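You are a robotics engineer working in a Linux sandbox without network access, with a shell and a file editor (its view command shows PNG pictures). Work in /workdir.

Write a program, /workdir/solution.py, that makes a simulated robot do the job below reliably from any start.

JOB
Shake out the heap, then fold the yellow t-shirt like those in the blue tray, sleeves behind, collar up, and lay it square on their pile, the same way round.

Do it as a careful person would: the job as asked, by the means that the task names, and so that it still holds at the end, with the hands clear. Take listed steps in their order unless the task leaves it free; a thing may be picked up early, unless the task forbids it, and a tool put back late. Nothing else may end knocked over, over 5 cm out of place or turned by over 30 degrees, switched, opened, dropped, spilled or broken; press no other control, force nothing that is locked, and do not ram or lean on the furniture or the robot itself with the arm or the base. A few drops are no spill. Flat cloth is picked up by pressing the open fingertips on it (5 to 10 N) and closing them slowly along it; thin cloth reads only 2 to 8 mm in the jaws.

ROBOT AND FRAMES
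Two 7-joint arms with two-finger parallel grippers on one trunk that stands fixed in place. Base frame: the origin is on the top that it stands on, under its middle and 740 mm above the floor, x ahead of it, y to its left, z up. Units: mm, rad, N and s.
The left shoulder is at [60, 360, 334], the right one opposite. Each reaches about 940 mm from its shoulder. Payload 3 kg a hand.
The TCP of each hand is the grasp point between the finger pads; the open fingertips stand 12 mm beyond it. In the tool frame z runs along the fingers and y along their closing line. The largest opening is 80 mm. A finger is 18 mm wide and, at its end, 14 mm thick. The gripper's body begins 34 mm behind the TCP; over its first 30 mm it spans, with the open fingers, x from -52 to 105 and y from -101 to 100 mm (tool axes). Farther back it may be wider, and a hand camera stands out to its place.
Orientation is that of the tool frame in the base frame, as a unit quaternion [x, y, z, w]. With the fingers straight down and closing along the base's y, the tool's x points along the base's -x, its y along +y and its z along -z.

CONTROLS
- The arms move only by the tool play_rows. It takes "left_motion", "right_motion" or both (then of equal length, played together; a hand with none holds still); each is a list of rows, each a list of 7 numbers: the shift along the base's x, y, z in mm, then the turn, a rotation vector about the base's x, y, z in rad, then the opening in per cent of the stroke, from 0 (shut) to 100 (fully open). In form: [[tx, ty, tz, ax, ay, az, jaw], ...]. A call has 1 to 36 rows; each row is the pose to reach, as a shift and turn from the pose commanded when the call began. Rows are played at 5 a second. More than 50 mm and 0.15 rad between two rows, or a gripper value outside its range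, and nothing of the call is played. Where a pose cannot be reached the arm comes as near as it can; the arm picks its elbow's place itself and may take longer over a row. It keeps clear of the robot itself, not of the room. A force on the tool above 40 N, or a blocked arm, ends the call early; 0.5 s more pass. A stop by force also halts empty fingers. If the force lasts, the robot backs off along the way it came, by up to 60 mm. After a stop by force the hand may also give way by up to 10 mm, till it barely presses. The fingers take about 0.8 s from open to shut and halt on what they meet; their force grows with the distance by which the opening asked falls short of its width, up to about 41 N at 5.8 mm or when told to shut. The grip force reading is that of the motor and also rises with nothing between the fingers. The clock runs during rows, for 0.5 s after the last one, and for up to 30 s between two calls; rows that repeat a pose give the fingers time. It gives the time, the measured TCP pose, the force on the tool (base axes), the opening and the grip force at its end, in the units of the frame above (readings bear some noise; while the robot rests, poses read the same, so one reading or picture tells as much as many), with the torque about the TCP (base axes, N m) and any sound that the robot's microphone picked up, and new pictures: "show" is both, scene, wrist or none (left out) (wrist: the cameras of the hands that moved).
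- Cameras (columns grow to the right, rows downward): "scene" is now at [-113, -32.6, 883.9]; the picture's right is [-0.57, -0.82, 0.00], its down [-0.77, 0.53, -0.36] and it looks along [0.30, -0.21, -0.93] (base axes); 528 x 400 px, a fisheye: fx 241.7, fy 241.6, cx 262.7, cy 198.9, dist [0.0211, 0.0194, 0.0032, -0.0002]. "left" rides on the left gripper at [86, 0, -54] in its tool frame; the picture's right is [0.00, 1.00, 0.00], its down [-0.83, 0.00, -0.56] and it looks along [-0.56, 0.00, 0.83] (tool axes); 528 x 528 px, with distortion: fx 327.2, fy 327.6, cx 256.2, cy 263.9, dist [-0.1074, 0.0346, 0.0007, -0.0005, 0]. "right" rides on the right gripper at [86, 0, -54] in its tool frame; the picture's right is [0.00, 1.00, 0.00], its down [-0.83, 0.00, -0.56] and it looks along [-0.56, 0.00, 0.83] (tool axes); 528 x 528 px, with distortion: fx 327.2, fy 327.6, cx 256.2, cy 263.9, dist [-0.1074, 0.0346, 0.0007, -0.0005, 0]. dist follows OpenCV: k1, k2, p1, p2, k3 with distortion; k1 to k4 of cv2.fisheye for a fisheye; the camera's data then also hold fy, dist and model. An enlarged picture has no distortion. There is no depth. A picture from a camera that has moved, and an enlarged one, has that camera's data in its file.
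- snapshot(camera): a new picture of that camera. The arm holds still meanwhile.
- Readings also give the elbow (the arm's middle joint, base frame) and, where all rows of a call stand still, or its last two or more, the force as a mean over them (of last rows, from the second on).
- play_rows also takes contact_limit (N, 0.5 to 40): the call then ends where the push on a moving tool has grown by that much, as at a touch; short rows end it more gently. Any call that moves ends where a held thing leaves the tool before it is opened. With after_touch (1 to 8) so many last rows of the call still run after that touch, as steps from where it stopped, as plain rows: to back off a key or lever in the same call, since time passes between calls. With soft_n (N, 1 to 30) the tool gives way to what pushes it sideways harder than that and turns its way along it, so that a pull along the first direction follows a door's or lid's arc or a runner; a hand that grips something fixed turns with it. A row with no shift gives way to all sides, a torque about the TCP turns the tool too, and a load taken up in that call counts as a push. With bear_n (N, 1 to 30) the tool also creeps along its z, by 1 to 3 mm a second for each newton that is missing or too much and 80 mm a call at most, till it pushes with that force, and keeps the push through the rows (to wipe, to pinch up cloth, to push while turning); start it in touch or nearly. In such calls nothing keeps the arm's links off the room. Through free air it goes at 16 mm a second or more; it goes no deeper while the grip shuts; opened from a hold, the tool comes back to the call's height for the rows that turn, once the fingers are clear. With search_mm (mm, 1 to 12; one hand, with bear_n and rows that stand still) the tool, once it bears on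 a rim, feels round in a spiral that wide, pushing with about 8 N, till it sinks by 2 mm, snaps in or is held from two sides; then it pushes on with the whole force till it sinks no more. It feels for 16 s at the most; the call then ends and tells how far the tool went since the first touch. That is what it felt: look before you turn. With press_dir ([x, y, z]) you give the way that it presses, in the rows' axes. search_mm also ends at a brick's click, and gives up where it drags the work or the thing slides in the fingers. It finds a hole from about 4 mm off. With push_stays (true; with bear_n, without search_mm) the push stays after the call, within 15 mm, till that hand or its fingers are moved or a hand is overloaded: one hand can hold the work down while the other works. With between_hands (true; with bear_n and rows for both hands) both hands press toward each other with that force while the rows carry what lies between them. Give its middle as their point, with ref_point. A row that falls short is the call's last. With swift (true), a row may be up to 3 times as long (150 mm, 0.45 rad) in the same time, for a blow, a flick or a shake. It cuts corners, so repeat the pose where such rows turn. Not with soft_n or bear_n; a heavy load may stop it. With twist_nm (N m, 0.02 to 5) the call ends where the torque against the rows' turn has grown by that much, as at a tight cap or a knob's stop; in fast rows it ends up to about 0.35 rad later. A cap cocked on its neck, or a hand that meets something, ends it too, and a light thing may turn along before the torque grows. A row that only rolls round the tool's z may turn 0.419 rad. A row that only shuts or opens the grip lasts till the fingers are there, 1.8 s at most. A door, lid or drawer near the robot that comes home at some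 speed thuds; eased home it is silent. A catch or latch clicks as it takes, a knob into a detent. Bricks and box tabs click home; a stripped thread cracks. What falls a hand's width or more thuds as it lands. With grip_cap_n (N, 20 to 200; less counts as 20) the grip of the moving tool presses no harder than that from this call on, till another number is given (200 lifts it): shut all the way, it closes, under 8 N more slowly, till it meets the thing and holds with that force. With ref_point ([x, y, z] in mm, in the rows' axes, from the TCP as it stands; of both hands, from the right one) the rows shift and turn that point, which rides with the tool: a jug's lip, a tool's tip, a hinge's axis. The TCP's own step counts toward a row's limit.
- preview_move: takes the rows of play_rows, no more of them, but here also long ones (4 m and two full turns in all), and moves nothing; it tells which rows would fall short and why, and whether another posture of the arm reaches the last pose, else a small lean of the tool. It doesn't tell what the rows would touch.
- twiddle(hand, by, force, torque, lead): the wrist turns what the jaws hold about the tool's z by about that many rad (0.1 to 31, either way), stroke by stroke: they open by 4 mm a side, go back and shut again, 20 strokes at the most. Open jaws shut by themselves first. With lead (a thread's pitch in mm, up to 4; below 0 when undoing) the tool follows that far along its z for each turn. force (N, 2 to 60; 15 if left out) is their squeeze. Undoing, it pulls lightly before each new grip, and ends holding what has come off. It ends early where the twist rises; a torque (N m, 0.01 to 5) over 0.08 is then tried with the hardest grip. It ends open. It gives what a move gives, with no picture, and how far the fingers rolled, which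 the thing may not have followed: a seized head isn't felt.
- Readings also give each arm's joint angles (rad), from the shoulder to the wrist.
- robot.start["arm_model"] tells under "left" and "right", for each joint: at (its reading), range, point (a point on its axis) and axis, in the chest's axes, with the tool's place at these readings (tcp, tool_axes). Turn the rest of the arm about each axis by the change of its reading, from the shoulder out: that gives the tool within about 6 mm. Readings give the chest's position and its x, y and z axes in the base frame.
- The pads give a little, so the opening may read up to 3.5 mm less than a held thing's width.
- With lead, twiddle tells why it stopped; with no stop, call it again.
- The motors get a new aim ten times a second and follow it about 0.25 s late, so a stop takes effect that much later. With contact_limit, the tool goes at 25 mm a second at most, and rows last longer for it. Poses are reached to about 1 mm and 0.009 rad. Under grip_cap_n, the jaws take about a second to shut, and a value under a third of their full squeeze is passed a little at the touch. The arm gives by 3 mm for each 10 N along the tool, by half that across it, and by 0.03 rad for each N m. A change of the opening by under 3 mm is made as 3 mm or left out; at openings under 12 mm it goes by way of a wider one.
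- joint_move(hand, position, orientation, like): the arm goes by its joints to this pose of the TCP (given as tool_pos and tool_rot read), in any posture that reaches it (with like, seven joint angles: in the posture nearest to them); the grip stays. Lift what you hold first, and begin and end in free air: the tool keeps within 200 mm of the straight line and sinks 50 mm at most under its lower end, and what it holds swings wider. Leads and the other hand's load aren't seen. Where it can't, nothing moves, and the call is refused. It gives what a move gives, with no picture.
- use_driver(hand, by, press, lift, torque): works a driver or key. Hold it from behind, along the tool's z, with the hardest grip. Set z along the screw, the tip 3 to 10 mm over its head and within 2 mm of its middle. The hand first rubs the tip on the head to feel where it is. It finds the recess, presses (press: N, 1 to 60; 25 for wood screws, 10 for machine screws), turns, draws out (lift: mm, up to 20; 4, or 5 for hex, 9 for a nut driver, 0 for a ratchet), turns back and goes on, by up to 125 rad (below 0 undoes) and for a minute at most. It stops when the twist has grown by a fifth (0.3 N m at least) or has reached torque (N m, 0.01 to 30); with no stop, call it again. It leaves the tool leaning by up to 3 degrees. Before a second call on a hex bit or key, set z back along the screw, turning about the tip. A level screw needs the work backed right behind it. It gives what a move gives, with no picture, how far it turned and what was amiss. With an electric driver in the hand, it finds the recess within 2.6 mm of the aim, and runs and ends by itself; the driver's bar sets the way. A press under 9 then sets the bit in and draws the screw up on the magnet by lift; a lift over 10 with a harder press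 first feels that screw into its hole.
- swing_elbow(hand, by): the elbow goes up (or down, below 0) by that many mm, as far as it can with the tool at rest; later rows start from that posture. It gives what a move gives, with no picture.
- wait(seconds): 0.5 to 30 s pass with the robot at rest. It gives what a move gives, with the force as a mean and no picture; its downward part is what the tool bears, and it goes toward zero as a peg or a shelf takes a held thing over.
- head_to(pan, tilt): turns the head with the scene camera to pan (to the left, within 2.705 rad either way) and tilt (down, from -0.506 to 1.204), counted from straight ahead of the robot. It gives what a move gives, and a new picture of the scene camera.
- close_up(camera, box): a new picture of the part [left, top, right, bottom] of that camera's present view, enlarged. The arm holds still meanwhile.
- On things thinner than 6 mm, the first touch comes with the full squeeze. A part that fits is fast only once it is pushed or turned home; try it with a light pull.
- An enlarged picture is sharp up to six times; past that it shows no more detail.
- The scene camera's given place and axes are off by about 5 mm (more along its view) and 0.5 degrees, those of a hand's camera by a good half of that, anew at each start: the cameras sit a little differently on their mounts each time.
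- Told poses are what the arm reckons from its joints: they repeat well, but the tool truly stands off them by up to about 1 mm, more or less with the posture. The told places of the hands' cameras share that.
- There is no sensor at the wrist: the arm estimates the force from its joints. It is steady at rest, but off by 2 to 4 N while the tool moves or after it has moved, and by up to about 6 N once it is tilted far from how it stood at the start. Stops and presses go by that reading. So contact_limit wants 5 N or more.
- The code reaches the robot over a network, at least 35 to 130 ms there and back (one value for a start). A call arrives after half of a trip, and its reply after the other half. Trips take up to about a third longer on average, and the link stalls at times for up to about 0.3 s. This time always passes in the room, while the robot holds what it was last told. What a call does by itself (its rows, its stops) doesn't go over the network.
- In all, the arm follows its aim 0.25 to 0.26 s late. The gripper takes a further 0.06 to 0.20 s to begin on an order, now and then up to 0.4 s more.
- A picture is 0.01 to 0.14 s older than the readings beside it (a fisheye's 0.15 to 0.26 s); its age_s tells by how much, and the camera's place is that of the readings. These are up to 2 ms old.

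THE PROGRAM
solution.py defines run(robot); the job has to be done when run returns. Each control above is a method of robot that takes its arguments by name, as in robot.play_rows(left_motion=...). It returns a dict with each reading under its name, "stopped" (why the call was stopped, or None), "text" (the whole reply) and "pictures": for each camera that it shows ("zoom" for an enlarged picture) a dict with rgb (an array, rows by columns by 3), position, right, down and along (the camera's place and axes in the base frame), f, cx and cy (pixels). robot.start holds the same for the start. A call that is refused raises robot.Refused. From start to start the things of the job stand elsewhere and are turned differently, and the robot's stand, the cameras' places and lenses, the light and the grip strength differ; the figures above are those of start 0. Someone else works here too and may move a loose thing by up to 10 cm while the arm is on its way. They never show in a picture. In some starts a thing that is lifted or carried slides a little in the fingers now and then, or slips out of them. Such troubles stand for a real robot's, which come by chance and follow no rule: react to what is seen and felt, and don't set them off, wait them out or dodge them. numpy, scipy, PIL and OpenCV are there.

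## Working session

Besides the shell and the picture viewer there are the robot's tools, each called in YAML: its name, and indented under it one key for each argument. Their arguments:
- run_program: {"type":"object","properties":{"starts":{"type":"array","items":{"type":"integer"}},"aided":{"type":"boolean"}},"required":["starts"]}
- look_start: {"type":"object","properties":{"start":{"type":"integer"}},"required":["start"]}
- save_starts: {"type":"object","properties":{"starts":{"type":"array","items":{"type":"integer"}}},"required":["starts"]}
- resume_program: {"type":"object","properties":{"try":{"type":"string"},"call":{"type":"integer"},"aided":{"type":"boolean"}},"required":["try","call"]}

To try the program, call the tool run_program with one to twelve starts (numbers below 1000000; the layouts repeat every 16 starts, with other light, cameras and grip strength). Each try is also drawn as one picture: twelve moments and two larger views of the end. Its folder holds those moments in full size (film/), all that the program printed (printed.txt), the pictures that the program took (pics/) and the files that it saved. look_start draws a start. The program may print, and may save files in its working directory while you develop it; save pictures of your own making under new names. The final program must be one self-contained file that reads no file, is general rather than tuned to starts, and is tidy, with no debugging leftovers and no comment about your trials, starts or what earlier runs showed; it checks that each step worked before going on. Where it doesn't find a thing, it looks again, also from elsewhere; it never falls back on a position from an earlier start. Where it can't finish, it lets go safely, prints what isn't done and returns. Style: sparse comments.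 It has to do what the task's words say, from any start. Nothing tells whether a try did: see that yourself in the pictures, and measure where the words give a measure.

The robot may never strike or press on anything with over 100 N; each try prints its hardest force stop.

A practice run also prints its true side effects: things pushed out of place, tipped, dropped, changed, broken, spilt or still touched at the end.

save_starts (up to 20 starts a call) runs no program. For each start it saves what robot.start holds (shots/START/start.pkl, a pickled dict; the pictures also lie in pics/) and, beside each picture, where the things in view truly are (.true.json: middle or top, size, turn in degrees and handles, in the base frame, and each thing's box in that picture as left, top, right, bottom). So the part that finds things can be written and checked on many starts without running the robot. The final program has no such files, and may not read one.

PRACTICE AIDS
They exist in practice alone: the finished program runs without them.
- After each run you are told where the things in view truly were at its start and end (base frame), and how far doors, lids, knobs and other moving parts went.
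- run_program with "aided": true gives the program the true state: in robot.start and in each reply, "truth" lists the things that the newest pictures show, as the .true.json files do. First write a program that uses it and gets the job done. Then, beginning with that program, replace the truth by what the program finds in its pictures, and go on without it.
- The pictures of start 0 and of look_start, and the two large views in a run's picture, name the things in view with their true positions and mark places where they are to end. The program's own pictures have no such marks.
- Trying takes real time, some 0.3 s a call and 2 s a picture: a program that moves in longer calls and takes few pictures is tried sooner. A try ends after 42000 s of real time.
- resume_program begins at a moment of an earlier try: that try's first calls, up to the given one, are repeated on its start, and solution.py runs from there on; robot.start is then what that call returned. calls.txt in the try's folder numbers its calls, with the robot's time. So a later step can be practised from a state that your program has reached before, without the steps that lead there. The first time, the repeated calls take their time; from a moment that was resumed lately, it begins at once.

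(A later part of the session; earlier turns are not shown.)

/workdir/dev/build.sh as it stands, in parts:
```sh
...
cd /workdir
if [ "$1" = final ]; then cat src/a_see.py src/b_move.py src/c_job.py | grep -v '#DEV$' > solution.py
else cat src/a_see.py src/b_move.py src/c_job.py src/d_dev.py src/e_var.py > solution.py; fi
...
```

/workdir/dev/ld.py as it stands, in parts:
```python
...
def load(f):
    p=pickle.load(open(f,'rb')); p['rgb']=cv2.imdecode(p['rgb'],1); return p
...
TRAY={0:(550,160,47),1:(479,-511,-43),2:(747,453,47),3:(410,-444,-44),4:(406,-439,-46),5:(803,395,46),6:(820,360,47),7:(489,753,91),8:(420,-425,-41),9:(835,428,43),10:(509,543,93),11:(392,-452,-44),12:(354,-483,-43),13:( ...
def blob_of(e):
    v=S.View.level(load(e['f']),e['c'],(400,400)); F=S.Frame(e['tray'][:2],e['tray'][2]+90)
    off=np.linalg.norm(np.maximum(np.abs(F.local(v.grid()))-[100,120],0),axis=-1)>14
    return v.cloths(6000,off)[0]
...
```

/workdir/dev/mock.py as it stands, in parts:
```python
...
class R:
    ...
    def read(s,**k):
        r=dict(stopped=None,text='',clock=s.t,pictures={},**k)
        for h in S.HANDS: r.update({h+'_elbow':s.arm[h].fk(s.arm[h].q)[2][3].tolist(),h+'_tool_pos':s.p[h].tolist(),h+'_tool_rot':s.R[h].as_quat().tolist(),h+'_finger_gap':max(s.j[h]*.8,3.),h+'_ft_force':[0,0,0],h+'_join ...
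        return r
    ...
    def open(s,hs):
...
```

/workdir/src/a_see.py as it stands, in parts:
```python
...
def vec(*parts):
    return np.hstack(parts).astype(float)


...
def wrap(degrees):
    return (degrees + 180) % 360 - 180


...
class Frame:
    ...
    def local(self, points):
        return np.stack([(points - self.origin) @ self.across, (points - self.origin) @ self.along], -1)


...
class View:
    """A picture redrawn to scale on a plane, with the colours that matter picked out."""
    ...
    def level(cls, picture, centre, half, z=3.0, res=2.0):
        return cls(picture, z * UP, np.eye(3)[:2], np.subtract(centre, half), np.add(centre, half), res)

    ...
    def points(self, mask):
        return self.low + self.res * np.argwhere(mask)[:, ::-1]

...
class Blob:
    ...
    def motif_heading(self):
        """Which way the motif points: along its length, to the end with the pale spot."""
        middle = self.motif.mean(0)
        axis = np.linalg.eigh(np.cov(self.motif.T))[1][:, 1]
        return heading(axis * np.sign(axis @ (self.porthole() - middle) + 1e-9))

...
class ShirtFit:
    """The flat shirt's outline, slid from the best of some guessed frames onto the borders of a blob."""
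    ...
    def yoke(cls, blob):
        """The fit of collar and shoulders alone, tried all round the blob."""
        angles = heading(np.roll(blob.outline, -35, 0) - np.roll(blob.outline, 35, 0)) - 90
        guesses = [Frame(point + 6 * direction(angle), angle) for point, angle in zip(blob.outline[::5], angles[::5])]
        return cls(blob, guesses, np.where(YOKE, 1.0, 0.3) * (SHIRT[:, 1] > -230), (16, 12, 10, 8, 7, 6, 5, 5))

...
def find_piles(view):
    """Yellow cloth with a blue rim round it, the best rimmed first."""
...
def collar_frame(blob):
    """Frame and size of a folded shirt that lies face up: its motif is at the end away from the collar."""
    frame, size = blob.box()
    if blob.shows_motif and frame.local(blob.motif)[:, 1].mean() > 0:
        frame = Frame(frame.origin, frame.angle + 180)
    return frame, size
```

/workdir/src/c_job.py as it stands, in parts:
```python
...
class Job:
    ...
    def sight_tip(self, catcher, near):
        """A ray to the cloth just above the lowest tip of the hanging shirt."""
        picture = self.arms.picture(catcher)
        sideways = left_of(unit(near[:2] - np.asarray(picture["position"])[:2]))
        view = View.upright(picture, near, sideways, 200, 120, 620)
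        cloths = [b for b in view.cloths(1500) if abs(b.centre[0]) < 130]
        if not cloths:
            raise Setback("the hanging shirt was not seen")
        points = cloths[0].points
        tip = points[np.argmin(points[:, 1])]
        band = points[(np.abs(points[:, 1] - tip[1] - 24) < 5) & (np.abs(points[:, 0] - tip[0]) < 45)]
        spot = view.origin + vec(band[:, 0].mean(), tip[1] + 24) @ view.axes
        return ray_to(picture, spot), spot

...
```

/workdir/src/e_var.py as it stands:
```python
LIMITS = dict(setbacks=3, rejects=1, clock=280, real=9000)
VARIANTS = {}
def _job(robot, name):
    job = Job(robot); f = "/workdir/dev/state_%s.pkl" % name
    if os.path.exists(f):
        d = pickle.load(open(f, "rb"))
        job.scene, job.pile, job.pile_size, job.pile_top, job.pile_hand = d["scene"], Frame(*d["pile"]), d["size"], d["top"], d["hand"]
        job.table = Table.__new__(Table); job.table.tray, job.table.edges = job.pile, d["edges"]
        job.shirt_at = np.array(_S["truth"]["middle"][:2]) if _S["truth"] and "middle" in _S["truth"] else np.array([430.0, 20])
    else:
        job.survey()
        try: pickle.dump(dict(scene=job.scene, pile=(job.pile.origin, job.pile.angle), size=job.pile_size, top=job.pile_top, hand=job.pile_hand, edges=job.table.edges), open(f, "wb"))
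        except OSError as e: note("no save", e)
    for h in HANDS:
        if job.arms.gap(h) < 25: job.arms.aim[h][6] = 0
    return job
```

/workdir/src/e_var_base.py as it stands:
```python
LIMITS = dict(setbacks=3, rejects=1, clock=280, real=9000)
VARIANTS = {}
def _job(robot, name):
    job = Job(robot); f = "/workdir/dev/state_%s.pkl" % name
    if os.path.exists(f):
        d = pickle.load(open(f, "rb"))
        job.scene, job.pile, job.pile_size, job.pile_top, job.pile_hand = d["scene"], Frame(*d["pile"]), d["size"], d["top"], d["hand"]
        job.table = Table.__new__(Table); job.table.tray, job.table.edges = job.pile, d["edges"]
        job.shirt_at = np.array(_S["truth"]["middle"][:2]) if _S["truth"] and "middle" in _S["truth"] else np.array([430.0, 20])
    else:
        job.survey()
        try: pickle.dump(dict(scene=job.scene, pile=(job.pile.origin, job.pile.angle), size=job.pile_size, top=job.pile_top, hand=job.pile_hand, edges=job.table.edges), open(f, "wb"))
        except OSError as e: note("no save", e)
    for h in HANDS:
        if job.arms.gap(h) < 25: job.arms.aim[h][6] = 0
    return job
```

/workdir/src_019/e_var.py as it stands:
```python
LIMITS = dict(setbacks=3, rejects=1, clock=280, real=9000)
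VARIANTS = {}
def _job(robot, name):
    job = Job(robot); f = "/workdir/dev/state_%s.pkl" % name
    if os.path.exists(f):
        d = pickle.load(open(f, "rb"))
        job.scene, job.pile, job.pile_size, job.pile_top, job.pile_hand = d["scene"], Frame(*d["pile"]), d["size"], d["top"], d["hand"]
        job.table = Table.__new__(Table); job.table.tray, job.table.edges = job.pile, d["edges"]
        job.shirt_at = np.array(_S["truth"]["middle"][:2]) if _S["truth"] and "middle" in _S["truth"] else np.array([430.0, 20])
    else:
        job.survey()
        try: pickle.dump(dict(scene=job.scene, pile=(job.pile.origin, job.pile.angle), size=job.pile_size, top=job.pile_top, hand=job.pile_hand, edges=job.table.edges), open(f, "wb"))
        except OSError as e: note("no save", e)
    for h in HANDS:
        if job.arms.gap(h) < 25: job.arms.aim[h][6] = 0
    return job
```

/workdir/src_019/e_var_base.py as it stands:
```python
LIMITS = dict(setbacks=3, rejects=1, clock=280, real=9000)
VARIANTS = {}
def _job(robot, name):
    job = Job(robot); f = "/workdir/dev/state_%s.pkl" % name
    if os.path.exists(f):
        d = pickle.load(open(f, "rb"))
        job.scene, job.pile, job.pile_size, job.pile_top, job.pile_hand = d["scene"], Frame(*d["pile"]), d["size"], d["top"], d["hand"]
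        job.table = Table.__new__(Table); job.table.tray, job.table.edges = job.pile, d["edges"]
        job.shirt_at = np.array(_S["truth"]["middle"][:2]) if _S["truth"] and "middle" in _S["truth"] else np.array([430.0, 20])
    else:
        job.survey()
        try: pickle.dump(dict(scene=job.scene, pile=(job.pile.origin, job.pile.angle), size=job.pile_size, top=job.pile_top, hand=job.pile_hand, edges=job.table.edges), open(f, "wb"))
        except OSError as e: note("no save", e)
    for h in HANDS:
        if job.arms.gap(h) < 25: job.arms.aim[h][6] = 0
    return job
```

```bash
cd /workdir/dev && cat > t1.py <<'EOF'
from ld import *
import time
out=[]
for s in (17,18,19,20,21,39,24,25,42,28,45,46):
    c=np.array(TRAY[s%16][:2],float)
    f=[f for f in sorted(glob.glob(f'/workdir/runs/019_start{s}/k*_pile.pkl')) if int(os.path.basename(f)[1:4])<12][-1]
    b=S.find_piles(S.View.level(load(f),c,(320,320),26,1.5))[0]; fr,sz=S.collar_frame(b)
    out.append(round(S.wrap(b.motif_heading()-fr.angle),1))
print('motif heading err',out)
D=pickle.load(open('/workdir/dev/set.pkl','rb')); R=[]; t=time.time()
for e in D:
    b=blob_of(e); y=S.ShirtFit.yoke(b); err=np.linalg.norm(y.frame.local(e['neck'][:2])-[0,-7]); R.append((y.match,y.yoke_match,err))
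print('t/each',(time.time()-t)/len(D)); R=np.array(R); ok=(R[:,0]>.6)&(R[:,1]>.7)
print(len(R),ok.sum(),'errs',np.sort(R[ok,2]).round()[-8:])
print(R[~ok&(R[:,0]>.5)].round(2).tolist())
EOF
python3 t1.py; cd /workdir; for L in 1 2 3 5 7 9 10 12 13 14 0 15; do (python3 dev/mock.py $L $((L%2*2-1)) 2>&1 | cut -c1-520) & done; wait
```

```text
motif heading err [np.float64(1.5), np.float64(0.6), np.float64(0.6), np.float64(-0.1), np.float64(0.5), np.float64(1.5), np.float64(-0.1), np.float64(0.0), np.float64(1.3), np.float64(0.8), np.float64(0.1), np.float64(0.0)]
t/each 0.11767075359821319
80 45 errs [12. 12. 12. 13. 14. 15. 15. 20.]
[[0.54, 0.64, 0.9], [0.5, 0.59, 1.48], [0.52, 0.58, 12.58], [0.55, 0.62, 17.03], [0.55, 0.63, 15.79], [0.55, 0.62, 12.69], [0.54, 0.63, 11.85], [0.5, 0.71, 137.87], [0.56, 0.68, 5.46], [0.56, 0.78, 9.07], [0.58, 0.79, 11.0], [0.6, 0.77, 4.96], [0.53, 0.69, 133.62]]
Trying again: the hands would meet
Trying again: the shirt was not found
Trying again: the shirt was not found
Trying again: the shirt was not found
quit
== 0 -1 t=174 ['top 45.95428384562041', 'place [ 260. -140.] -160 cost 15147', 'place [ 440. -140.] -59 cost 90935', 'laid shoulders', 'place [200.  40.] 150 cost 74003', 'laid hem', 'place [ 440. -160.] -59 cost 89970', 'laid shoulders', 'SETBACK the hands would meet', 'SETBACK the shirt was not found', 'SETBACK the shirt was not found', 'SETBACK the shirt was not found', 'QUIT']
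   IK (33, 'right') ([338.0, -356.0, 49.0], 0, (0.05), [0.2, 0.1, -0.1, 3.0, 0.4, 0.2, -2.2])
   IK (61, 'left') ([284.0, 185.0, 49.0], 0, (0.04), [0.6, 0.1, 0.0, 3.0, -0.2, 0.2, -1.3])
   IK (62, 'right', 'elbow') ([410.0, -294.0, 298.0], 86)
   IK (87, 'left', 'elbow') ([432.0, 294.0, 320.0], 86)
Trying again: the hanging shirt was not seen
Trying again: the shirt was not found
Trying again: the shirt was not found
Trying again: the shirt was not found
quit
== 1 1 t=233 ['top 46.492391178385894', 'place [400. -80.] -180 cost 468', 'place [ 560. -140.] -50 cost 2280', 'laid shoulders', 'place [580. 140.] 50 cost 2378', 'laid hem', 'carry right 35 [466.   4.] [ 430. -563.] 140 137', 'peek 18 carry  None', 'peek 19 carry  None', 'SETBACK the hanging shirt was not seen', 'SETBACK the shirt was not found', 'SETBACK the shirt was not found', 'SETBACK the shirt was not found', 'QUIT']
/workdir/solution.py:928: RuntimeWarning: Mean of empty slice.
  spot = view.origin + vec(band[:, 0].mean(), tip[1] + 24) @ view.axes
numpy/_core/_methods.py:144: RuntimeWarning: invalid value encountered in scalar divide
  ret = ret.dtype.type(ret / rcount)
Trying again: the hanging shirt was not seen
Trying again: the shirt was not found
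Trying again: the shirt was not found
Trying again: the shirt was not found
quit
== 12 -1 t=241 ['top 45.94477657093898', 'place [300. 120.] 150 cost 2582', 'place [480. 160.] 59 cost 18351', 'laid shoulders', 'place [280. 180.] 130 cost 13650', 'laid hem', 'carry right 49 [400.  45.] [ 305. -535.] 39 -43', 'peek 18 carry  None', 'peek 19 carry  None', 'SETBACK the hanging shirt was not seen', 'SETBACK the shirt was not found', 'SETBACK the shirt was not found', 'SETBACK the shirt was not found', 'QUIT']
   IK (67, 'right') ([287.0, -190.0, 29.0], 0, (0.03), [0.2, 0.3, 0.5, 3.0, 0.6, -0.2, -2.1])
/workdir/solution.py:928: RuntimeWarning: Mean of empty slice.
  spot = view.origin + vec(band[:, 0].mean(), tip[1] + 24) @ view.axes
numpy/_core/_methods.py:144: RuntimeWarning: invalid value encountered in scalar divide
  ret = ret.dtype.type(ret / rcount)
Trying again: the hanging shirt was not seen
Trying again: the shirt was not found
Trying again: the shirt was not found
Trying again: the shirt was not found
quit
== 13 1 t=230 ['top 45.63843990158127', 'place [ 360. -200.] -140 cost 143', 'place [600. 120.] 29 cost 2297', 'laid shoulders', 'place [540. 160.] 59 cost 3584', 'laid hem', 'carry left 46 [453.   7.] [600. 535.] -30 88', 'peek 18 carry  None', 'peek 19 carry  None', 'SETBACK the hanging shirt was not seen', 'SETBACK the shirt was not found', 'SETBACK the shirt was not found', 'SETBACK the shirt was not found', 'QUIT']
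   IK (41, 'left', 'elbow') ([200.0, 60.0, 446.0], 88)
   IK (42, 'left', 'elbow') ([166.0, 40.0, 431.0], 86)
/workdir/solution.py:928: RuntimeWarning: Mean of empty slice.
  spot = view.origin + vec(band[:, 0].mean(), tip[1] + 24) @ view.axes
numpy/_core/_methods.py:144: RuntimeWarning: invalid value encountered in scalar divide
  ret = ret.dtype.type(ret / rcount)
Trying again: the hanging shirt was not seen
Trying again: the shirt was not found
Trying again: the shirt was not found
Trying again: the shirt was not found
quit
== 10 -1 t=240 ['top 46.29486825598279', 'place [ 360. -200.] -140 cost 143', 'place [ 600. -120.] -29 cost 2369', 'laid shoulders', 'place [280.  80.] 150 cost 3259', 'laid hem', 'carry left 21 [423.   3.] [584. 548.] -120 -87', 'peek 18 carry  None', 'peek 19 carry  None', 'SETBACK the hanging shirt was not seen', 'SETBACK the shirt was not found', 'SETBACK the shirt was not found', 'SETBACK the shirt was not found', 'QUIT']
   IK (41, 'right', 'elbow') ([200.0, -60.0, 446.0], 99)
   IK (42, 'right', 'elbow') ([200.0, -60.0, 446.0], 95)
   IK (44, 'right', 'elbow') ([206.0, -63.0, 368.0], 90)
   IK (86, 'right', 'elbow') ([485.0, -351.0, 349.0], 92)
Trying again: the hanging shirt was not seen
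Trying again: the shirt was not found
Trying again: the shirt was not found
Trying again: the shirt was not found
quit
== 3 1 t=236 ['top 46.14624303044957', 'place [300. 120.] 150 cost 2667', 'place [500. 140.] 59 cost 14710', 'laid shoulders', 'place [540. 160.] 50 cost 17785', 'laid hem', 'carry right 41 [438.  40.] [ 361. -495.] 139 135', 'peek 18 carry  None', 'peek 19 carry  None', 'SETBACK the hanging shirt was not seen', 'SETBACK the shirt was not found', 'SETBACK the shirt was not found', 'SETBACK the shirt was not found', 'QUIT']
Trying again: the hanging shirt was not seen
Trying again: the shirt was not found
Trying again: the shirt was not found
Trying again: the shirt was not found
quit
== 9 1 t=241 ['top 46.06479717188379', 'place [620.   0.] -40 cost 231', 'place [540. 220.] 40 cost 10352', 'laid shoulders', 'place [600. -20.] -40 cost 8810', 'laid hem', 'carry left 301 [510.  64.] [870. 366.] -130 47', 'peek 18 carry  None', 'peek 19 carry  None', 'SETBACK the hanging shirt was not seen', 'SETBACK the shirt was not found', 'SETBACK the shirt was not found', 'SETBACK the shirt was not found', 'QUIT']
   IK (42, 'left', 'elbow') ([157.0, 91.0, 446.0], 147)
   IK (43, 'left', 'elbow') ([157.0, 91.0, 446.0], 142)
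   IK (45, 'left', 'elbow') ([276.0, 191.0, 232.0], 106)
Trying again: the hanging shirt was not seen
Trying again: the shirt was not found
Trying again: the shirt was not found
Trying again: the shirt was not found
quit
== 5 1 t=243 ['top 46.11680120092457', 'place [620.   0.] -40 cost 231', 'place [540. 220.] 40 cost 11010', 'laid shoulders', 'place [600. -20.] -40 cost 9351', 'laid hem', 'carry left 302 [511.  62.] [870. 336.] -129 46', 'peek 18 carry  None', 'peek 19 carry  None', 'SETBACK the hanging shirt was not seen', 'SETBACK the shirt was not found', 'SETBACK the shirt was not found', 'SETBACK the shirt was not found', 'QUIT']
   IK (42, 'left', 'elbow') ([157.0, 91.0, 446.0], 147)
   IK (43, 'left', 'elbow') ([157.0, 91.0, 446.0], 142)
   IK (45, 'left', 'elbow') ([276.0, 191.0, 232.0], 106)
Trying again: the hanging shirt was not seen
Trying again: the shirt was not found
Trying again: the shirt was not found
Trying again: the shirt was not found
quit
== 14 -1 t=243 ['top 46.187411507596494', 'place [ 360. -200.] -140 cost 143', 'place [ 600. -120.] -29 cost 2300', 'laid shoulders', 'place [280.  80.] 150 cost 3247', 'laid hem', 'carry left 24 [424.   3.] [496. 653.] -119 -87', 'peek 18 carry  None', 'peek 19 carry  None', 'SETBACK the hanging shirt was not seen', 'SETBACK the shirt was not found', 'SETBACK the shirt was not found', 'SETBACK the shirt was not found', 'QUIT']
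   IK (42, 'right', 'elbow') ([200.0, -60.0, 446.0], 99)
   IK (43, 'right', 'elbow') ([200.0, -60.0, 446.0], 95)
   IK (45, 'right', 'elbow') ([206.0, -63.0, 368.0], 90)
   IK (87, 'right', 'elbow') ([468.0, -311.0, 324.0], 96)
Trying again: the hanging shirt was not seen
Trying again: the shirt was not found
Trying again: the shirt was not found
Trying again: the shirt was not found
quit
== 7 1 t=243 ['top 45.79556604426975', 'place [ 360. -200.] -140 cost 143', 'place [ 580. -140.] -29 cost 3736', 'laid shoulders', 'place [ 520. -180.] -59 cost 4460', 'laid hem', 'carry left 52 [433. -20.] [564. 756.] 29 -89', 'peek 18 carry  None', 'peek 19 carry  None', 'SETBACK the hanging shirt was not seen', 'SETBACK the shirt was not found', 'SETBACK the shirt was not found', 'SETBACK the shirt was not found', 'QUIT']
   IK (41, 'right', 'elbow') ([180.0, -80.0, 446.0], 128)
   IK (42, 'right', 'elbow') ([180.0, -80.0, 446.0], 124)
   IK (44, 'right', 'elbow') ([260.0, -126.0, 291.0], 89)
   IK (96, 'left', 'elbow') ([264.0, 706.0, 299.0], 133)
Trying again: the hanging shirt was not seen
Trying again: the shirt was not found
Trying again: the shirt was not found
Trying again: the shirt was not found
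quit
== 2 -1 t=240 ['top 46.36137687632908', 'place [620.   0.] -40 cost 231', 'place [540. 220.] 40 cost 11164', 'laid shoulders', 'place [240. -20.] -150 cost 13634', 'laid hem', 'carry left 31 [384.  64.] [802. 405.] -59 -132', 'peek 18 carry  None', 'peek 19 carry  None', 'SETBACK the hanging shirt was not seen', 'SETBACK the shirt was not found', 'SETBACK the shirt was not found', 'SETBACK the shirt was not found', 'QUIT']
   IK (42, 'left', 'elbow') ([157.0, 92.0, 446.0], 146)
   IK (43, 'left', 'elbow') ([157.0, 92.0, 446.0], 141)
   IK (45, 'left', 'elbow') ([275.0, 192.0, 232.0], 106)
   IK (73, 'left', 'elbow') ([403.0, 219.0, 296.0], 93)
Trying again: the hanging shirt was not seen
Trying again: the shirt was not found
Trying again: the shirt was not found
Trying again: the shirt was not found
quit
== 15 1 t=244 ['top 45.430003185951385', 'place [ 240. -140.] -160 cost 25116', 'place [ 480. -120.] -20 cost 118280', 'laid shoulders', 'place [ 460. -200.] -29 cost 110902', 'laid hem', 'carry left 42 [ 376. -145.] [582.  64.] -120 41', 'peek 18 carry  None', 'peek 19 carry  None', 'SETBACK the hanging shirt was not seen', 'SETBACK the shirt was not found', 'SETBACK the shirt was not found', 'SETBACK the shirt was not found', 'QUIT']
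   IK (34, 'right') ([318.0, -356.0, 49.0], 0, (0.01), [0.3, 0.1, -0.2, 3.0, 0.5, 0.2, -2.3])
   IK (44, 'right', 'elbow') ([76.0, -131.0, 446.0], 209)
   IK (44, 'left', 'elbow') ([178.0, 148.0, 446.0], 135)
   IK (45, 'left', 'elbow') ([178.0, 148.0, 446.0], 133)
```

```bash
cd /workdir && python3 - <<'EOF'
p='src/c_job.py'; s=open(p).read()
old='''        band = points[(np.abs(points[:, 1] - tip[1] - 24) < 5) & (np.abs(points[:, 0] - tip[0]) < 45)]
        spot = view.origin + vec(band[:, 0].mean(), tip[1] + 24) @ view.axes'''
new='''        band = points[(np.abs(points[:, 1] - tip[1] - 24) < 5) & (np.abs(points[:, 0] - tip[0]) < 45)]
        spot = view.origin + vec(band[:, 0].mean() if len(band) else tip[0], tip[1] + 24) @ view.axes'''
assert old in s; open(p,'w').write(s.replace(old,new))
EOF
sed -i '1s/.*/LIMITS = dict(setbacks=4, rejects=2, clock=380, real=9500, finals=0)/' src/e_var.py && cp src/e_var.py src/e_var_base.py && dev/build.sh
```

```text
1410 solution.py
```

run_program:
  starts: [48,49,50,51,52,53,55,57,58,60,61,63]
  aided: true

```text
start 48: the program ran to its end; ended at 310 s after 203 calls; force stops 5, the hardest at 40 N; side effects: shirt is still touched; picture: runs/021_start48/film.png
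truly, at the start (base frame, mm): yellow t-shirt middle [271.0, 30.0, 31.0], its own corners (two of the hem, then the upper outer ends) [[269.0, 74.0, 2.0], [302.0, 24.0, 1.0], [354.0, -11.0, 1.0], [212.0, 40.0, 1.0]], the middle of its top edge [297.0, -21.0, 22.0], 20% lying open; folded yellow t-shirt middle [550.0, 160.0, 35.0], turned 47.0 degrees; folded yellow t-shirt middle [539.0, 163.0, 14.0], turned 45.0 degrees; shirt tray middle [549.0, 154.0, 6.0], turned 46.0 degrees
truly, at the end (base frame, mm): yellow t-shirt middle [391.0, -98.0, 6.0], its own corners (two of the hem, then the upper outer ends) [[615.0, -39.0, 26.0], [452.0, -240.0, 39.0], [234.0, -272.0, 1.0], [384.0, 155.0, 14.0]], the middle of its top edge [211.0, -28.0, 2.0], 87% lying open; folded yellow t-shirt middle [541.0, 165.0, 14.0], turned 44.0 degrees; folded yellow t-shirt middle [551.0, 161.0, 35.0], turned 47.0 degrees; shirt tray middle [550.0, 156.0, 6.0], turned 45.0 degrees
Trying again: stopped in row 10 (left hand): the force on the tool passed its limit at 40 N (the readings are from after the stop); the commanded pose is now the measured one
Trying again: stopped in row 9 (left hand): the force on the tool passed its limit at 40 N (the readings are from after the stop); the commanded pose is now the measured one
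Trying again: stopped in row 10 (left hand): the force on the tool passed its limit at 40 N (the readings are from after the stop); the commanded pose is now the measured one
Trying again: stopped in row 9 (left hand): the force on the tool passed its limit at 40 N (the readings are from after the stop); the commanded pose is now the measured one
Trying again: stopped in row 16 (left hand): the force on the tool passed its limit at 40 N (the readings are from after the stop); the commanded pose is now the measured one
quit

start 49: the program ran to its end; ended at 261 s after 174 calls; force stops 2, the hardest at 51 N; side effects: none; picture: runs/021_start49/film.png
truly, at the start (base frame, mm): yellow t-shirt middle [397.0, -196.0, 31.0], its own corners (two of the hem, then the upper outer ends) [[435.0, -176.0, 2.0], [404.0, -226.0, 1.0], [393.0, -288.0, 1.0], [381.0, -138.0, 1.0]], the middle of its top edge [361.0, -241.0, 22.0], 20% lying open; folded yellow t-shirt middle [479.0, -511.0, 35.0], turned -43.0 degrees; folded yellow t-shirt middle [483.0, -500.0, 14.0], turned -45.0 degrees; shirt tray middle [474.0, -510.0, 6.0], turned -44.0 degrees
truly, at the end (base frame, mm): yellow t-shirt middle [481.0, -509.0, 63.0], its own corners (two of the hem, then the upper outer ends) [[501.0, -454.0, 56.0], [535.0, -504.0, 59.0], [492.0, -440.0, 57.0], [554.0, -477.0, 51.0]], the middle of its top edge [546.0, -425.0, 67.0], 24% lying open; folded yellow t-shirt middle [478.0, -513.0, 35.0], turned -43.0 degrees; folded yellow t-shirt middle [483.0, -501.0, 14.0], turned -45.0 degrees; shirt tray middle [474.0, -510.0, 6.0], turned -44.0 degrees
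truly, parts that move: brown mailer tuck flap turns from 90 (shut) to 0 (open) degrees: -0 at the start, -0 to -0 on the way, -0 at the end
Trying again: stopped in row 2 (left hand): the force on the tool passed its limit at 51 N (the readings are from after the stop); the commanded pose is now the measured one

start 50: the program ran to its end; ended at 323 s after 214 calls; force stops 0; side effects: none; picture: runs/021_start50/film.png
truly, at the start (base frame, mm): yellow t-shirt middle [454.0, 375.0, 31.0], its own corners (two of the hem, then the upper outer ends) [[444.0, 417.0, 2.0], [485.0, 374.0, 1.0], [543.0, 348.0, 1.0], [394.0, 374.0, 1.0]], the middle of its top edge [489.0, 328.0, 22.0], 20% lying open; folded yellow t-shirt middle [747.0, 453.0, 35.0], turned 47.0 degrees; folded yellow t-shirt middle [737.0, 457.0, 14.0], turned 44.0 degrees
truly, at the end (base frame, mm): yellow t-shirt middle [420.0, 176.0, 8.0], its own corners (two of the hem, then the upper outer ends) [[599.0, 100.0, 31.0], [563.0, 0.0, 17.0], [323.0, 229.0, 17.0], [371.0, 290.0, 15.0]], the middle of its top edge [276.0, 308.0, 2.0], 49% lying open; folded yellow t-shirt middle [737.0, 457.0, 14.0], turned 44.0 degrees; folded yellow t-shirt middle [747.0, 453.0, 35.0], turned 47.0 degrees; shirt tray middle [746.0, 448.0, 6.0], turned 46.0 degrees
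Trying again: a pose was out of reach
Trying again: a pose was out of reach
Trying again: a pose was out of reach
Trying again: a pose was out of reach
Trying again: a pose was out of reach
quit

start 51: the program ran to its end; ended at 184 s after 120 calls; force stops 1, the hardest at 40 N; side effects: none; picture: runs/021_start51/film.png
truly, at the start (base frame, mm): yellow t-shirt middle [345.0, -93.0, 31.0], its own corners (two of the hem, then the upper outer ends) [[388.0, -84.0, 2.0], [344.0, -124.0, 1.0], [316.0, -181.0, 1.0], [346.0, -33.0, 1.0]], the middle of its top edge [298.0, -127.0, 22.0], 20% lying open; folded yellow t-shirt middle [410.0, -444.0, 35.0], turned -44.0 degrees; folded yellow t-shirt middle [414.0, -434.0, 14.0], turned -46.0 degrees; shirt tray middle [405.0, -443.0, 6.0], turned -45.0 degrees
truly, at the end (base frame, mm): yellow t-shirt middle [403.0, -449.0, 62.0], its own corners (two of the hem, then the upper outer ends) [[449.0, -368.0, 54.0], [463.0, -400.0, 62.0], [401.0, -448.0, 51.0], [409.0, -420.0, 71.0]], the middle of its top edge [489.0, -383.0, 57.0], 24% lying open; folded yellow t-shirt middle [410.0, -444.0, 35.0], turned -44.0 degrees; folded yellow t-shirt middle [414.0, -434.0, 14.0], turned -46.0 degrees; shirt tray middle [405.0, -443.0, 6.0], turned -45.0 degrees

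start 52: the program ran to its end; ended at 211 s after 142 calls; force stops 2, the hardest at 44 N; side effects: none; picture: runs/021_start52/film.png
truly, at the start (base frame, mm): yellow t-shirt middle [334.0, -119.0, 31.0], its own corners (two of the hem, then the upper outer ends) [[376.0, -107.0, 2.0], [334.0, -150.0, 1.0], [310.0, -208.0, 1.0], [332.0, -58.0, 1.0]], the middle of its top edge [289.0, -155.0, 22.0], 20% lying open; folded yellow t-shirt middle [406.0, -439.0, 35.0], turned -46.0 degrees; folded yellow t-shirt middle [412.0, -430.0, 14.0], turned -48.0 degrees; shirt tray middle [401.0, -437.0, 6.0], turned -47.0 degrees
truly, at the end (base frame, mm): yellow t-shirt middle [417.0, -420.0, 64.0], its own corners (two of the hem, then the upper outer ends) [[448.0, -316.0, 54.0], [522.0, -404.0, 48.0], [495.0, -446.0, 54.0], [431.0, -396.0, 71.0]], the middle of its top edge [460.0, -347.0, 56.0], 25% lying open; folded yellow t-shirt middle [406.0, -439.0, 35.0], turned -46.0 degrees; folded yellow t-shirt middle [412.0, -430.0, 14.0], turned -48.0 degrees; shirt tray middle [401.0, -437.0, 6.0], turned -47.0 degrees
Trying again: a pose was out of reach

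start 53: the program ran to its end; ended at 380 s after 231 calls; force stops 0; side effects: none; picture: runs/021_start53/film.png
truly, at the start (base frame, mm): yellow t-shirt middle [490.0, 325.0, 31.0], its own corners (two of the hem, then the upper outer ends) [[498.0, 367.0, 2.0], [518.0, 311.0, 1.0], [559.0, 264.0, 1.0], [435.0, 349.0, 1.0]], the middle of its top edge [503.0, 268.0, 22.0], 20% lying open
truly, at the end (base frame, mm): yellow t-shirt middle [422.0, 77.0, 5.0], its own corners (two of the hem, then the upper outer ends) [[375.0, -164.0, 16.0], [191.0, -42.0, 2.0], [327.0, 231.0, 15.0], [467.0, 175.0, 13.0]], the middle of its top edge [545.0, 229.0, 2.0], 75% lying open
Trying again: a pose was out of reach
Trying again: a pose was out of reach
Trying again: a pose was out of reach
quit

start 55: the program ran to its end; ended at 241 s after 156 calls; force stops 0; side effects: none; picture: runs/021_start55/film.png
truly, at the start (base frame, mm): yellow t-shirt middle [322.0, 470.0, 31.0], its own corners (two of the hem, then the upper outer ends) [[293.0, 503.0, 2.0], [350.0, 484.0, 1.0], [413.0, 488.0, 1.0], [269.0, 442.0, 1.0]], the middle of its top edge [375.0, 446.0, 22.0], 20% lying open; folded yellow t-shirt middle [489.0, 753.0, 35.0], turned 91.0 degrees; folded yellow t-shirt middle [479.0, 749.0, 14.0], turned 88.0 degrees; shirt tray middle [492.0, 748.0, 6.0], turned 90.0 degrees
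truly, at the end (base frame, mm): yellow t-shirt middle [464.0, 753.0, 67.0], its own corners (two of the hem, then the upper outer ends) [[363.0, 750.0, 64.0], [373.0, 840.0, 17.0], [432.0, 736.0, 60.0], [421.0, 783.0, 61.0]], the middle of its top edge [386.0, 750.0, 81.0], 23% lying open
Trying again: a pose was out of reach
quit

start 57: the program ran to its end; ended at 185 s after 115 calls; force stops 0; side effects: none; picture: runs/021_start57/film.png
truly, at the start (base frame, mm): yellow t-shirt middle [519.0, 374.0, 31.0], its own corners (two of the hem, then the upper outer ends) [[520.0, 418.0, 2.0], [548.0, 365.0, 1.0], [597.0, 325.0, 1.0], [460.0, 390.0, 1.0]], the middle of its top edge [540.0, 320.0, 22.0], 20% lying open
truly, at the end (base frame, mm): yellow t-shirt middle [829.0, 431.0, 64.0], its own corners (two of the hem, then the upper outer ends) [[722.0, 472.0, 55.0], [783.0, 509.0, 54.0], [809.0, 437.0, 59.0], [827.0, 467.0, 60.0]], the middle of its top edge [770.0, 510.0, 58.0], 24% lying open
quit

start 58: the program ran to its end; ended at 310 s after 193 calls; force stops 0; side effects: none; picture: runs/021_start58/film.png
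truly, at the start (base frame, mm): yellow t-shirt middle [364.0, 270.0, 31.0], its own corners (two of the hem, then the upper outer ends) [[325.0, 289.0, 2.0], [385.0, 294.0, 1.0], [441.0, 322.0, 1.0], [327.0, 223.0, 1.0]], the middle of its top edge [422.0, 267.0, 22.0], 20% lying open; folded yellow t-shirt middle [509.0, 543.0, 35.0], turned 93.0 degrees; folded yellow t-shirt middle [497.0, 537.0, 14.0], turned 91.0 degrees; shirt tray middle [512.0, 538.0, 6.0], turned 92.0 degrees
truly, at the end (base frame, mm): yellow t-shirt middle [518.0, 545.0, 62.0], its own corners (two of the hem, then the upper outer ends) [[422.0, 510.0, 57.0], [418.0, 566.0, 55.0], [511.0, 546.0, 56.0], [488.0, 590.0, 58.0]], the middle of its top edge [411.0, 537.0, 57.0], 24% lying open; folded yellow t-shirt middle [509.0, 543.0, 35.0], turned 93.0 degrees; folded yellow t-shirt middle [497.0, 537.0, 14.0], turned 91.0 degrees; shirt tray middle [512.0, 538.0, 6.0], turned 92.0 degrees
Trying again: a pose was out of reach
Trying again: a pose was out of reach

start 60: the program ran to its end; ended at 305 s after 180 calls; force stops 0; side effects: none; picture: runs/021_start60/film.png
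truly, at the start (base frame, mm): yellow t-shirt middle [362.0, -110.0, 31.0], its own corners (two of the hem, then the upper outer ends) [[405.0, -104.0, 2.0], [358.0, -141.0, 1.0], [327.0, -196.0, 1.0], [367.0, -50.0, 1.0]], the middle of its top edge [312.0, -141.0, 22.0], 20% lying open; folded yellow t-shirt middle [354.0, -483.0, 35.0], turned -43.0 degrees; folded yellow t-shirt middle [358.0, -473.0, 14.0], turned -46.0 degrees; shirt tray middle [349.0, -482.0, 6.0], turned -45.0 degrees
truly, at the end (base frame, mm): yellow t-shirt middle [357.0, -469.0, 60.0], its own corners (two of the hem, then the upper outer ends) [[403.0, -392.0, 55.0], [408.0, -418.0, 61.0], [378.0, -434.0, 52.0], [420.0, -460.0, 68.0]], the middle of its top edge [437.0, -416.0, 46.0], 24% lying open; folded yellow t-shirt middle [338.0, -499.0, 35.0], turned -43.0 degrees; folded yellow t-shirt middle [358.0, -473.0, 14.0], turned -46.0 degrees; shirt tray middle [349.0, -482.0, 6.0], turned -45.0 degrees
Trying again: a pose was out of reach
Trying again: a pose was out of reach
quit

start 61: the program ran to its end; ended at 197 s after 119 calls; force stops 0; side effects: none; picture: runs/021_start61/film.png
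truly, at the start (base frame, mm): yellow t-shirt middle [348.0, 249.0, 31.0], its own corners (two of the hem, then the upper outer ends) [[314.0, 275.0, 2.0], [373.0, 268.0, 1.0], [433.0, 285.0, 1.0], [302.0, 210.0, 1.0]], the middle of its top edge [405.0, 236.0, 22.0], 20% lying open; folded yellow t-shirt middle [525.0, 535.0, 35.0], turned 89.0 degrees; folded yellow t-shirt middle [515.0, 533.0, 14.0], turned 87.0 degrees; shirt tray middle [528.0, 531.0, 6.0], turned 88.0 degrees
truly, at the end (base frame, mm): yellow t-shirt middle [521.0, 541.0, 62.0], its own corners (two of the hem, then the upper outer ends) [[468.0, 469.0, 52.0], [443.0, 598.0, 28.0], [515.0, 572.0, 50.0], [470.0, 576.0, 64.0]], the middle of its top edge [422.0, 546.0, 80.0], 23% lying open; folded yellow t-shirt middle [585.0, 529.0, 35.0], turned 83.0 degrees; folded yellow t-shirt middle [548.0, 536.0, 14.0], turned 82.0 degrees; shirt tray middle [528.0, 531.0, 6.0], turned 88.0 degrees
quit

start 63: the program ran to its end; ended at 167 s after 119 calls; force stops 0; side effects: shirt on the floor; picture: runs/021_start63/film.png
truly, at the start (base frame, mm): yellow t-shirt middle [189.0, 78.0, 31.0], its own corners (two of the hem, then the upper outer ends) [[179.0, 120.0, 2.0], [220.0, 78.0, 1.0], [278.0, 53.0, 1.0], [129.0, 77.0, 1.0]], the middle of its top edge [224.0, 32.0, 22.0], 20% lying open; folded yellow t-shirt middle [531.0, 117.0, 35.0], turned 42.0 degrees; folded yellow t-shirt middle [524.0, 124.0, 14.0], turned 39.0 degrees; shirt tray middle [529.0, 111.0, 6.0], turned 41.0 degrees
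truly, at the end (base frame, mm): yellow t-shirt middle [423.0, -155.0, -726.0], its own corners (two of the hem, then the upper outer ends) [[580.0, 38.0, -738.0], [537.0, -156.0, -738.0], [265.0, -229.0, -723.0], [531.0, -184.0, -738.0]], the middle of its top edge [311.0, -209.0, -724.0], 31% lying open; folded yellow t-shirt middle [531.0, 117.0, 35.0], turned 42.0 degrees; folded yellow t-shirt middle [524.0, 124.0, 14.0], turned 39.0 degrees; shirt tray middle [529.0, 111.0, 6.0], turned 41.0 degrees
Trying again: the shirt was not found
Trying again: the shirt was not found
Trying again: the shirt was not found
Trying again: the shirt was not found
Trying again: the shirt was not found
quit
```

```bash
cd /workdir && for s in 49 51 52 55 57 58 60 61; do echo "== $s"; grep -h ' parcel \| strip \| carry \|final height\|FINAL\|square\| top \| pile \[' runs/021_start$s/log.txt | grep -v 'draw\|peek' | sed 's/np.float64//g; s/array//g' | cut -c1-250; done
```

```text
== 49
[6 8s] top 36.32341289766702
[6 8s] pile [ 478. -510.] 47 [181. 222.] 0 ('err', ([-2.,  0.]), 0.3)
[126 187s] strip [183. 433.] 0.93
[141 207s] strip [186. 420.] 0.93
[152 226s] pile [ 477. -511.] 46 [181. 219.] 1 ('err', ([-1., -1.]), -0.8)
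[155 231s] parcel [180. 237.] 0.91 [ -6. -12.] 4
[156 231s] carry right 41 [422.  -2.] [ 418. -573.] 144 -43
[170 257s] final height 83.38874080183233 TRUE centre [-1.  5.] corners [[-86, -88], [78, -91], [86, 115], [-58, 119]] neck [-10. 111.] top 96.0 piles [(478, -513, 35, -43), (483, -501, 14, -45), (474, -510, 6, -44)]
[170 257s] FINAL middle [0. 9.] grown [-2. 22.] off [  8. -15.] skew -6
[172 259s] square True
== 51
[7 8s] top 40.877231317311605
[7 8s] pile [ 407. -445.] 47 [182. 223.] 0 ('err', ([-2., -3.]), 1.0)
[87 132s] strip [175. 436.] 0.92
[97 153s] pile [ 407. -445.] 47 [182. 222.] -1 ('err', ([-2., -3.]), 0.8)
[100 158s] parcel [178. 218.] 0.89 [  8. -17.] 2
[101 158s] carry right 49 [456.  33.] [ 355. -500.] 50 136
[116 181s] final height 76.60493738360593 TRUE centre [-2. -8.] corners [[-81, -104], [76, -95], [67, 109], [-89, 84]] neck [14. 99.] top 89.0 piles [(410, -444, 35, -44), (414, -434, 14, -46), (405, -443, 6, -45)]
[116 181s] FINAL middle [0. 5.] grown [-6. 10.] off [  7. -15.] skew 0
[118 182s] square True
== 52
[7 8s] top 34.91628728722022
[7 8s] pile [ 408. -431.] 45 [183. 226.] -1 ('err', ([-4.,  7.]), 1.0)
[94 136s] strip [190. 443.] 0.94
[109 154s] strip [193. 437.] 0.94
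[119 177s] pile [ 407. -431.] 45 [183. 225.] -1 ('err', ([-5.,  6.]), 1.0)
[122 180s] parcel [197. 232.] 0.86 [ -4. -28.] 1
[123 180s] carry right 44 [421.  36.] [ 349. -490.] 42 -44
[138 207s] final height 67.95357500808186 TRUE centre [-6. 21.] corners [[76, -65], [70, 118], [-83, 123], [-95, -63]] neck [-29. 103.] top 97.0 piles [(406, -439, 35, -46), (412, -430, 14, -48), (401, -437, 6, -47)]
[138 207s] FINAL middle [-2. 12.] grown [16. 17.] off [-5. -7.] skew 8
[140 209s] square True
== 55
[7 8s] top 38.23682422280113
[7 8s] pile [495. 752.] -180 [183. 222.] 0 ('err', ([-1., -6.]), -1.0)
[123 178s] strip [191. 436.] 0.92
[134 203s] pile [494. 752.] -180 [183. 222.] 0 ('err', ([-1., -5.]), -1.0)
[137 207s] parcel [194. 224.] 0.89 [  2. -18.] 1
[138 207s] carry left 50 [460.  28.] [573. 752.] -128 90
[154 238s] final height 49.348469215129015 TRUE centre [ 0. 25.] corners [[-39, -78], [83, -52], [95, 109], [-72, 102]] neck [ -1. 103.] top 124.0 piles [(489, 753, 35, 91), (479, 749, 14, 88), (492, 748, 6, 90)]
[154 238s] FINAL middle [11. 12.] grown [18. 18.] off [-15. -70.] skew -17
[156 240s] square False
== 57
[7 9s] top 39.659041490636156
[7 9s] pile [830. 428.] 133 [183. 225.] 0 ('err', ([-1.,  4.]), 0.0)
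[84 128s] strip [187. 441.] 0.95
[94 151s] pile [830. 428.] 132 [184. 223.] 0 ('err', ([-1.,  3.]), -0.9)
[97 155s] parcel [196. 218.] 0.9 [  5. -18.] 2
[98 155s] carry left 394 [471.  87.] [881. 371.] -126 42
[113 182s] final height -59.31237462882113 TRUE centre [1. 7.] corners [[-72, -80], [84, -81], [69, 117], [-78, 104]] neck [ 12. 105.] top 97.0 piles [(833, 425, 35, 43), (825, 432, 14, 40), (831, 420, 6, 41)]
[115 184s] square False
== 58
[8 12s] top 37.968405263429446
[8 12s] pile [512. 542.] -177 [183. 223.] 1 ('err', ([-1., -3.]), -0.4)
[156 245s] strip [185. 444.] 0.95
[171 276s] pile [513. 543.] -177 [184. 223.] 0 ('err', ([-1., -4.]), -0.1)
[174 279s] parcel [188. 224.] 0.92 [ -3. -27.] -2
[175 279s] carry left 21 [419. -52.] [592. 547.] -120 -87
[189 306s] final height 73.5463940232762 TRUE centre [ 2. -9.] corners [[-73, -102], [83, -102], [81, 97], [-82, 89]] neck [-1. 98.] top 92.0 piles [(509, 543, 35, 93), (497, 537, 14, 91), (512, 538, 6, 92)]
[189 306s] FINAL middle [1. 3.] grown [-1.  6.] off [ 3. -7.] skew -3
[191 308s] square True
== 60
[6 6s] top 32.59136757793896
[6 6s] pile [ 353. -481.] 45 [184. 224.] 3 ('err', ([-2.,  1.]), -2.0)
[134 217s] strip [183. 435.] 0.94
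[150 245s] strip [182. 434.] 0.94
[160 273s] pile [ 353. -481.] 45 [185. 222.] 2 ('err', ([-2.,  1.]), -1.9)
[163 278s] parcel [184. 185.] 0.93 [  0. -12.] 1
[164 278s] carry right 52 [405.   9.] [ 311. -523.] 30 -44
[178 303s] final height 61.70370163114233 TRUE centre [-7. 35.] corners [[-84, -61], [79, -60], [88, 123], [-92, 136]] neck [ 16. 128.] top 90.0 piles [(338, -499, 35, -43), (358, -473, 14, -46), (349, -482, 6, -45)]
[178 303s] FINAL middle [-21.   3.] grown [-22.  45.] off [15. -6.] skew 6
[180 304s] square False
== 61
[7 10s] top 30.962288783506853
[7 10s] pile [531. 535.] -180 [183. 225.] -2 ('err', ([-0., -6.]), 1.0)
[86 134s] strip [176. 437.] 0.93
[97 161s] pile [532. 535.] -180 [183. 225.] -1 ('err', ([-0., -7.]), 1.0)
[100 164s] parcel [191. 228.] 0.87 [  6. -17.] 1
[101 164s] carry left 51 [471.  45.] [612. 535.] 43 -89
[117 195s] final height None TRUE centre [ 4. 65.] corners [[97, -9], [71, 160], [-72, 158], [-73, -33]] neck [ -3. 164.] top 99.0 piles [(585, 529, 35, 83), (548, 536, 14, 82), (528, 531, 6, 88)]
[119 196s] square False
```

```bash
cd /workdir && cat dev/mont.py; F=""; for s in 49 51 52 55 57 58 60 61; do F="$F $(ls runs/021_start$s/d*_parcel.png | tail -1) $(ls runs/021_start$s/d*_final.png | head -1)"; done; python3 dev/mont.py view/m.png 4 330 $F
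```

```text
import sys,cv2,numpy as np,glob,os
# mont.py out cols height files...
out,cols,H=sys.argv[1],int(sys.argv[2]),int(sys.argv[3])
ims=[]
for f in sys.argv[4:]:
    im=cv2.imread(f); s=H/im.shape[0]; im=cv2.resize(im,None,fx=s,fy=s,interpolation=cv2.INTER_AREA if s<1 else cv2.INTER_CUBIC)
    cv2.putText(im,os.path.basename(f)[:-4],(4,16),0,0.5,(0,255,0),1); ims.append(im)
W=max(i.shape[1] for i in ims); H=max(i.shape[0] for i in ims)
rows=(len(ims)+cols-1)//cols; M=np.zeros((rows*H,cols*W,3),np.uint8)
for k,i in enumerate(ims): M[k//cols*H:k//cols*H+i.shape[0],k%cols*W:k%cols*W+i.shape[1]]=i
cv2.imwrite(out,M)
```

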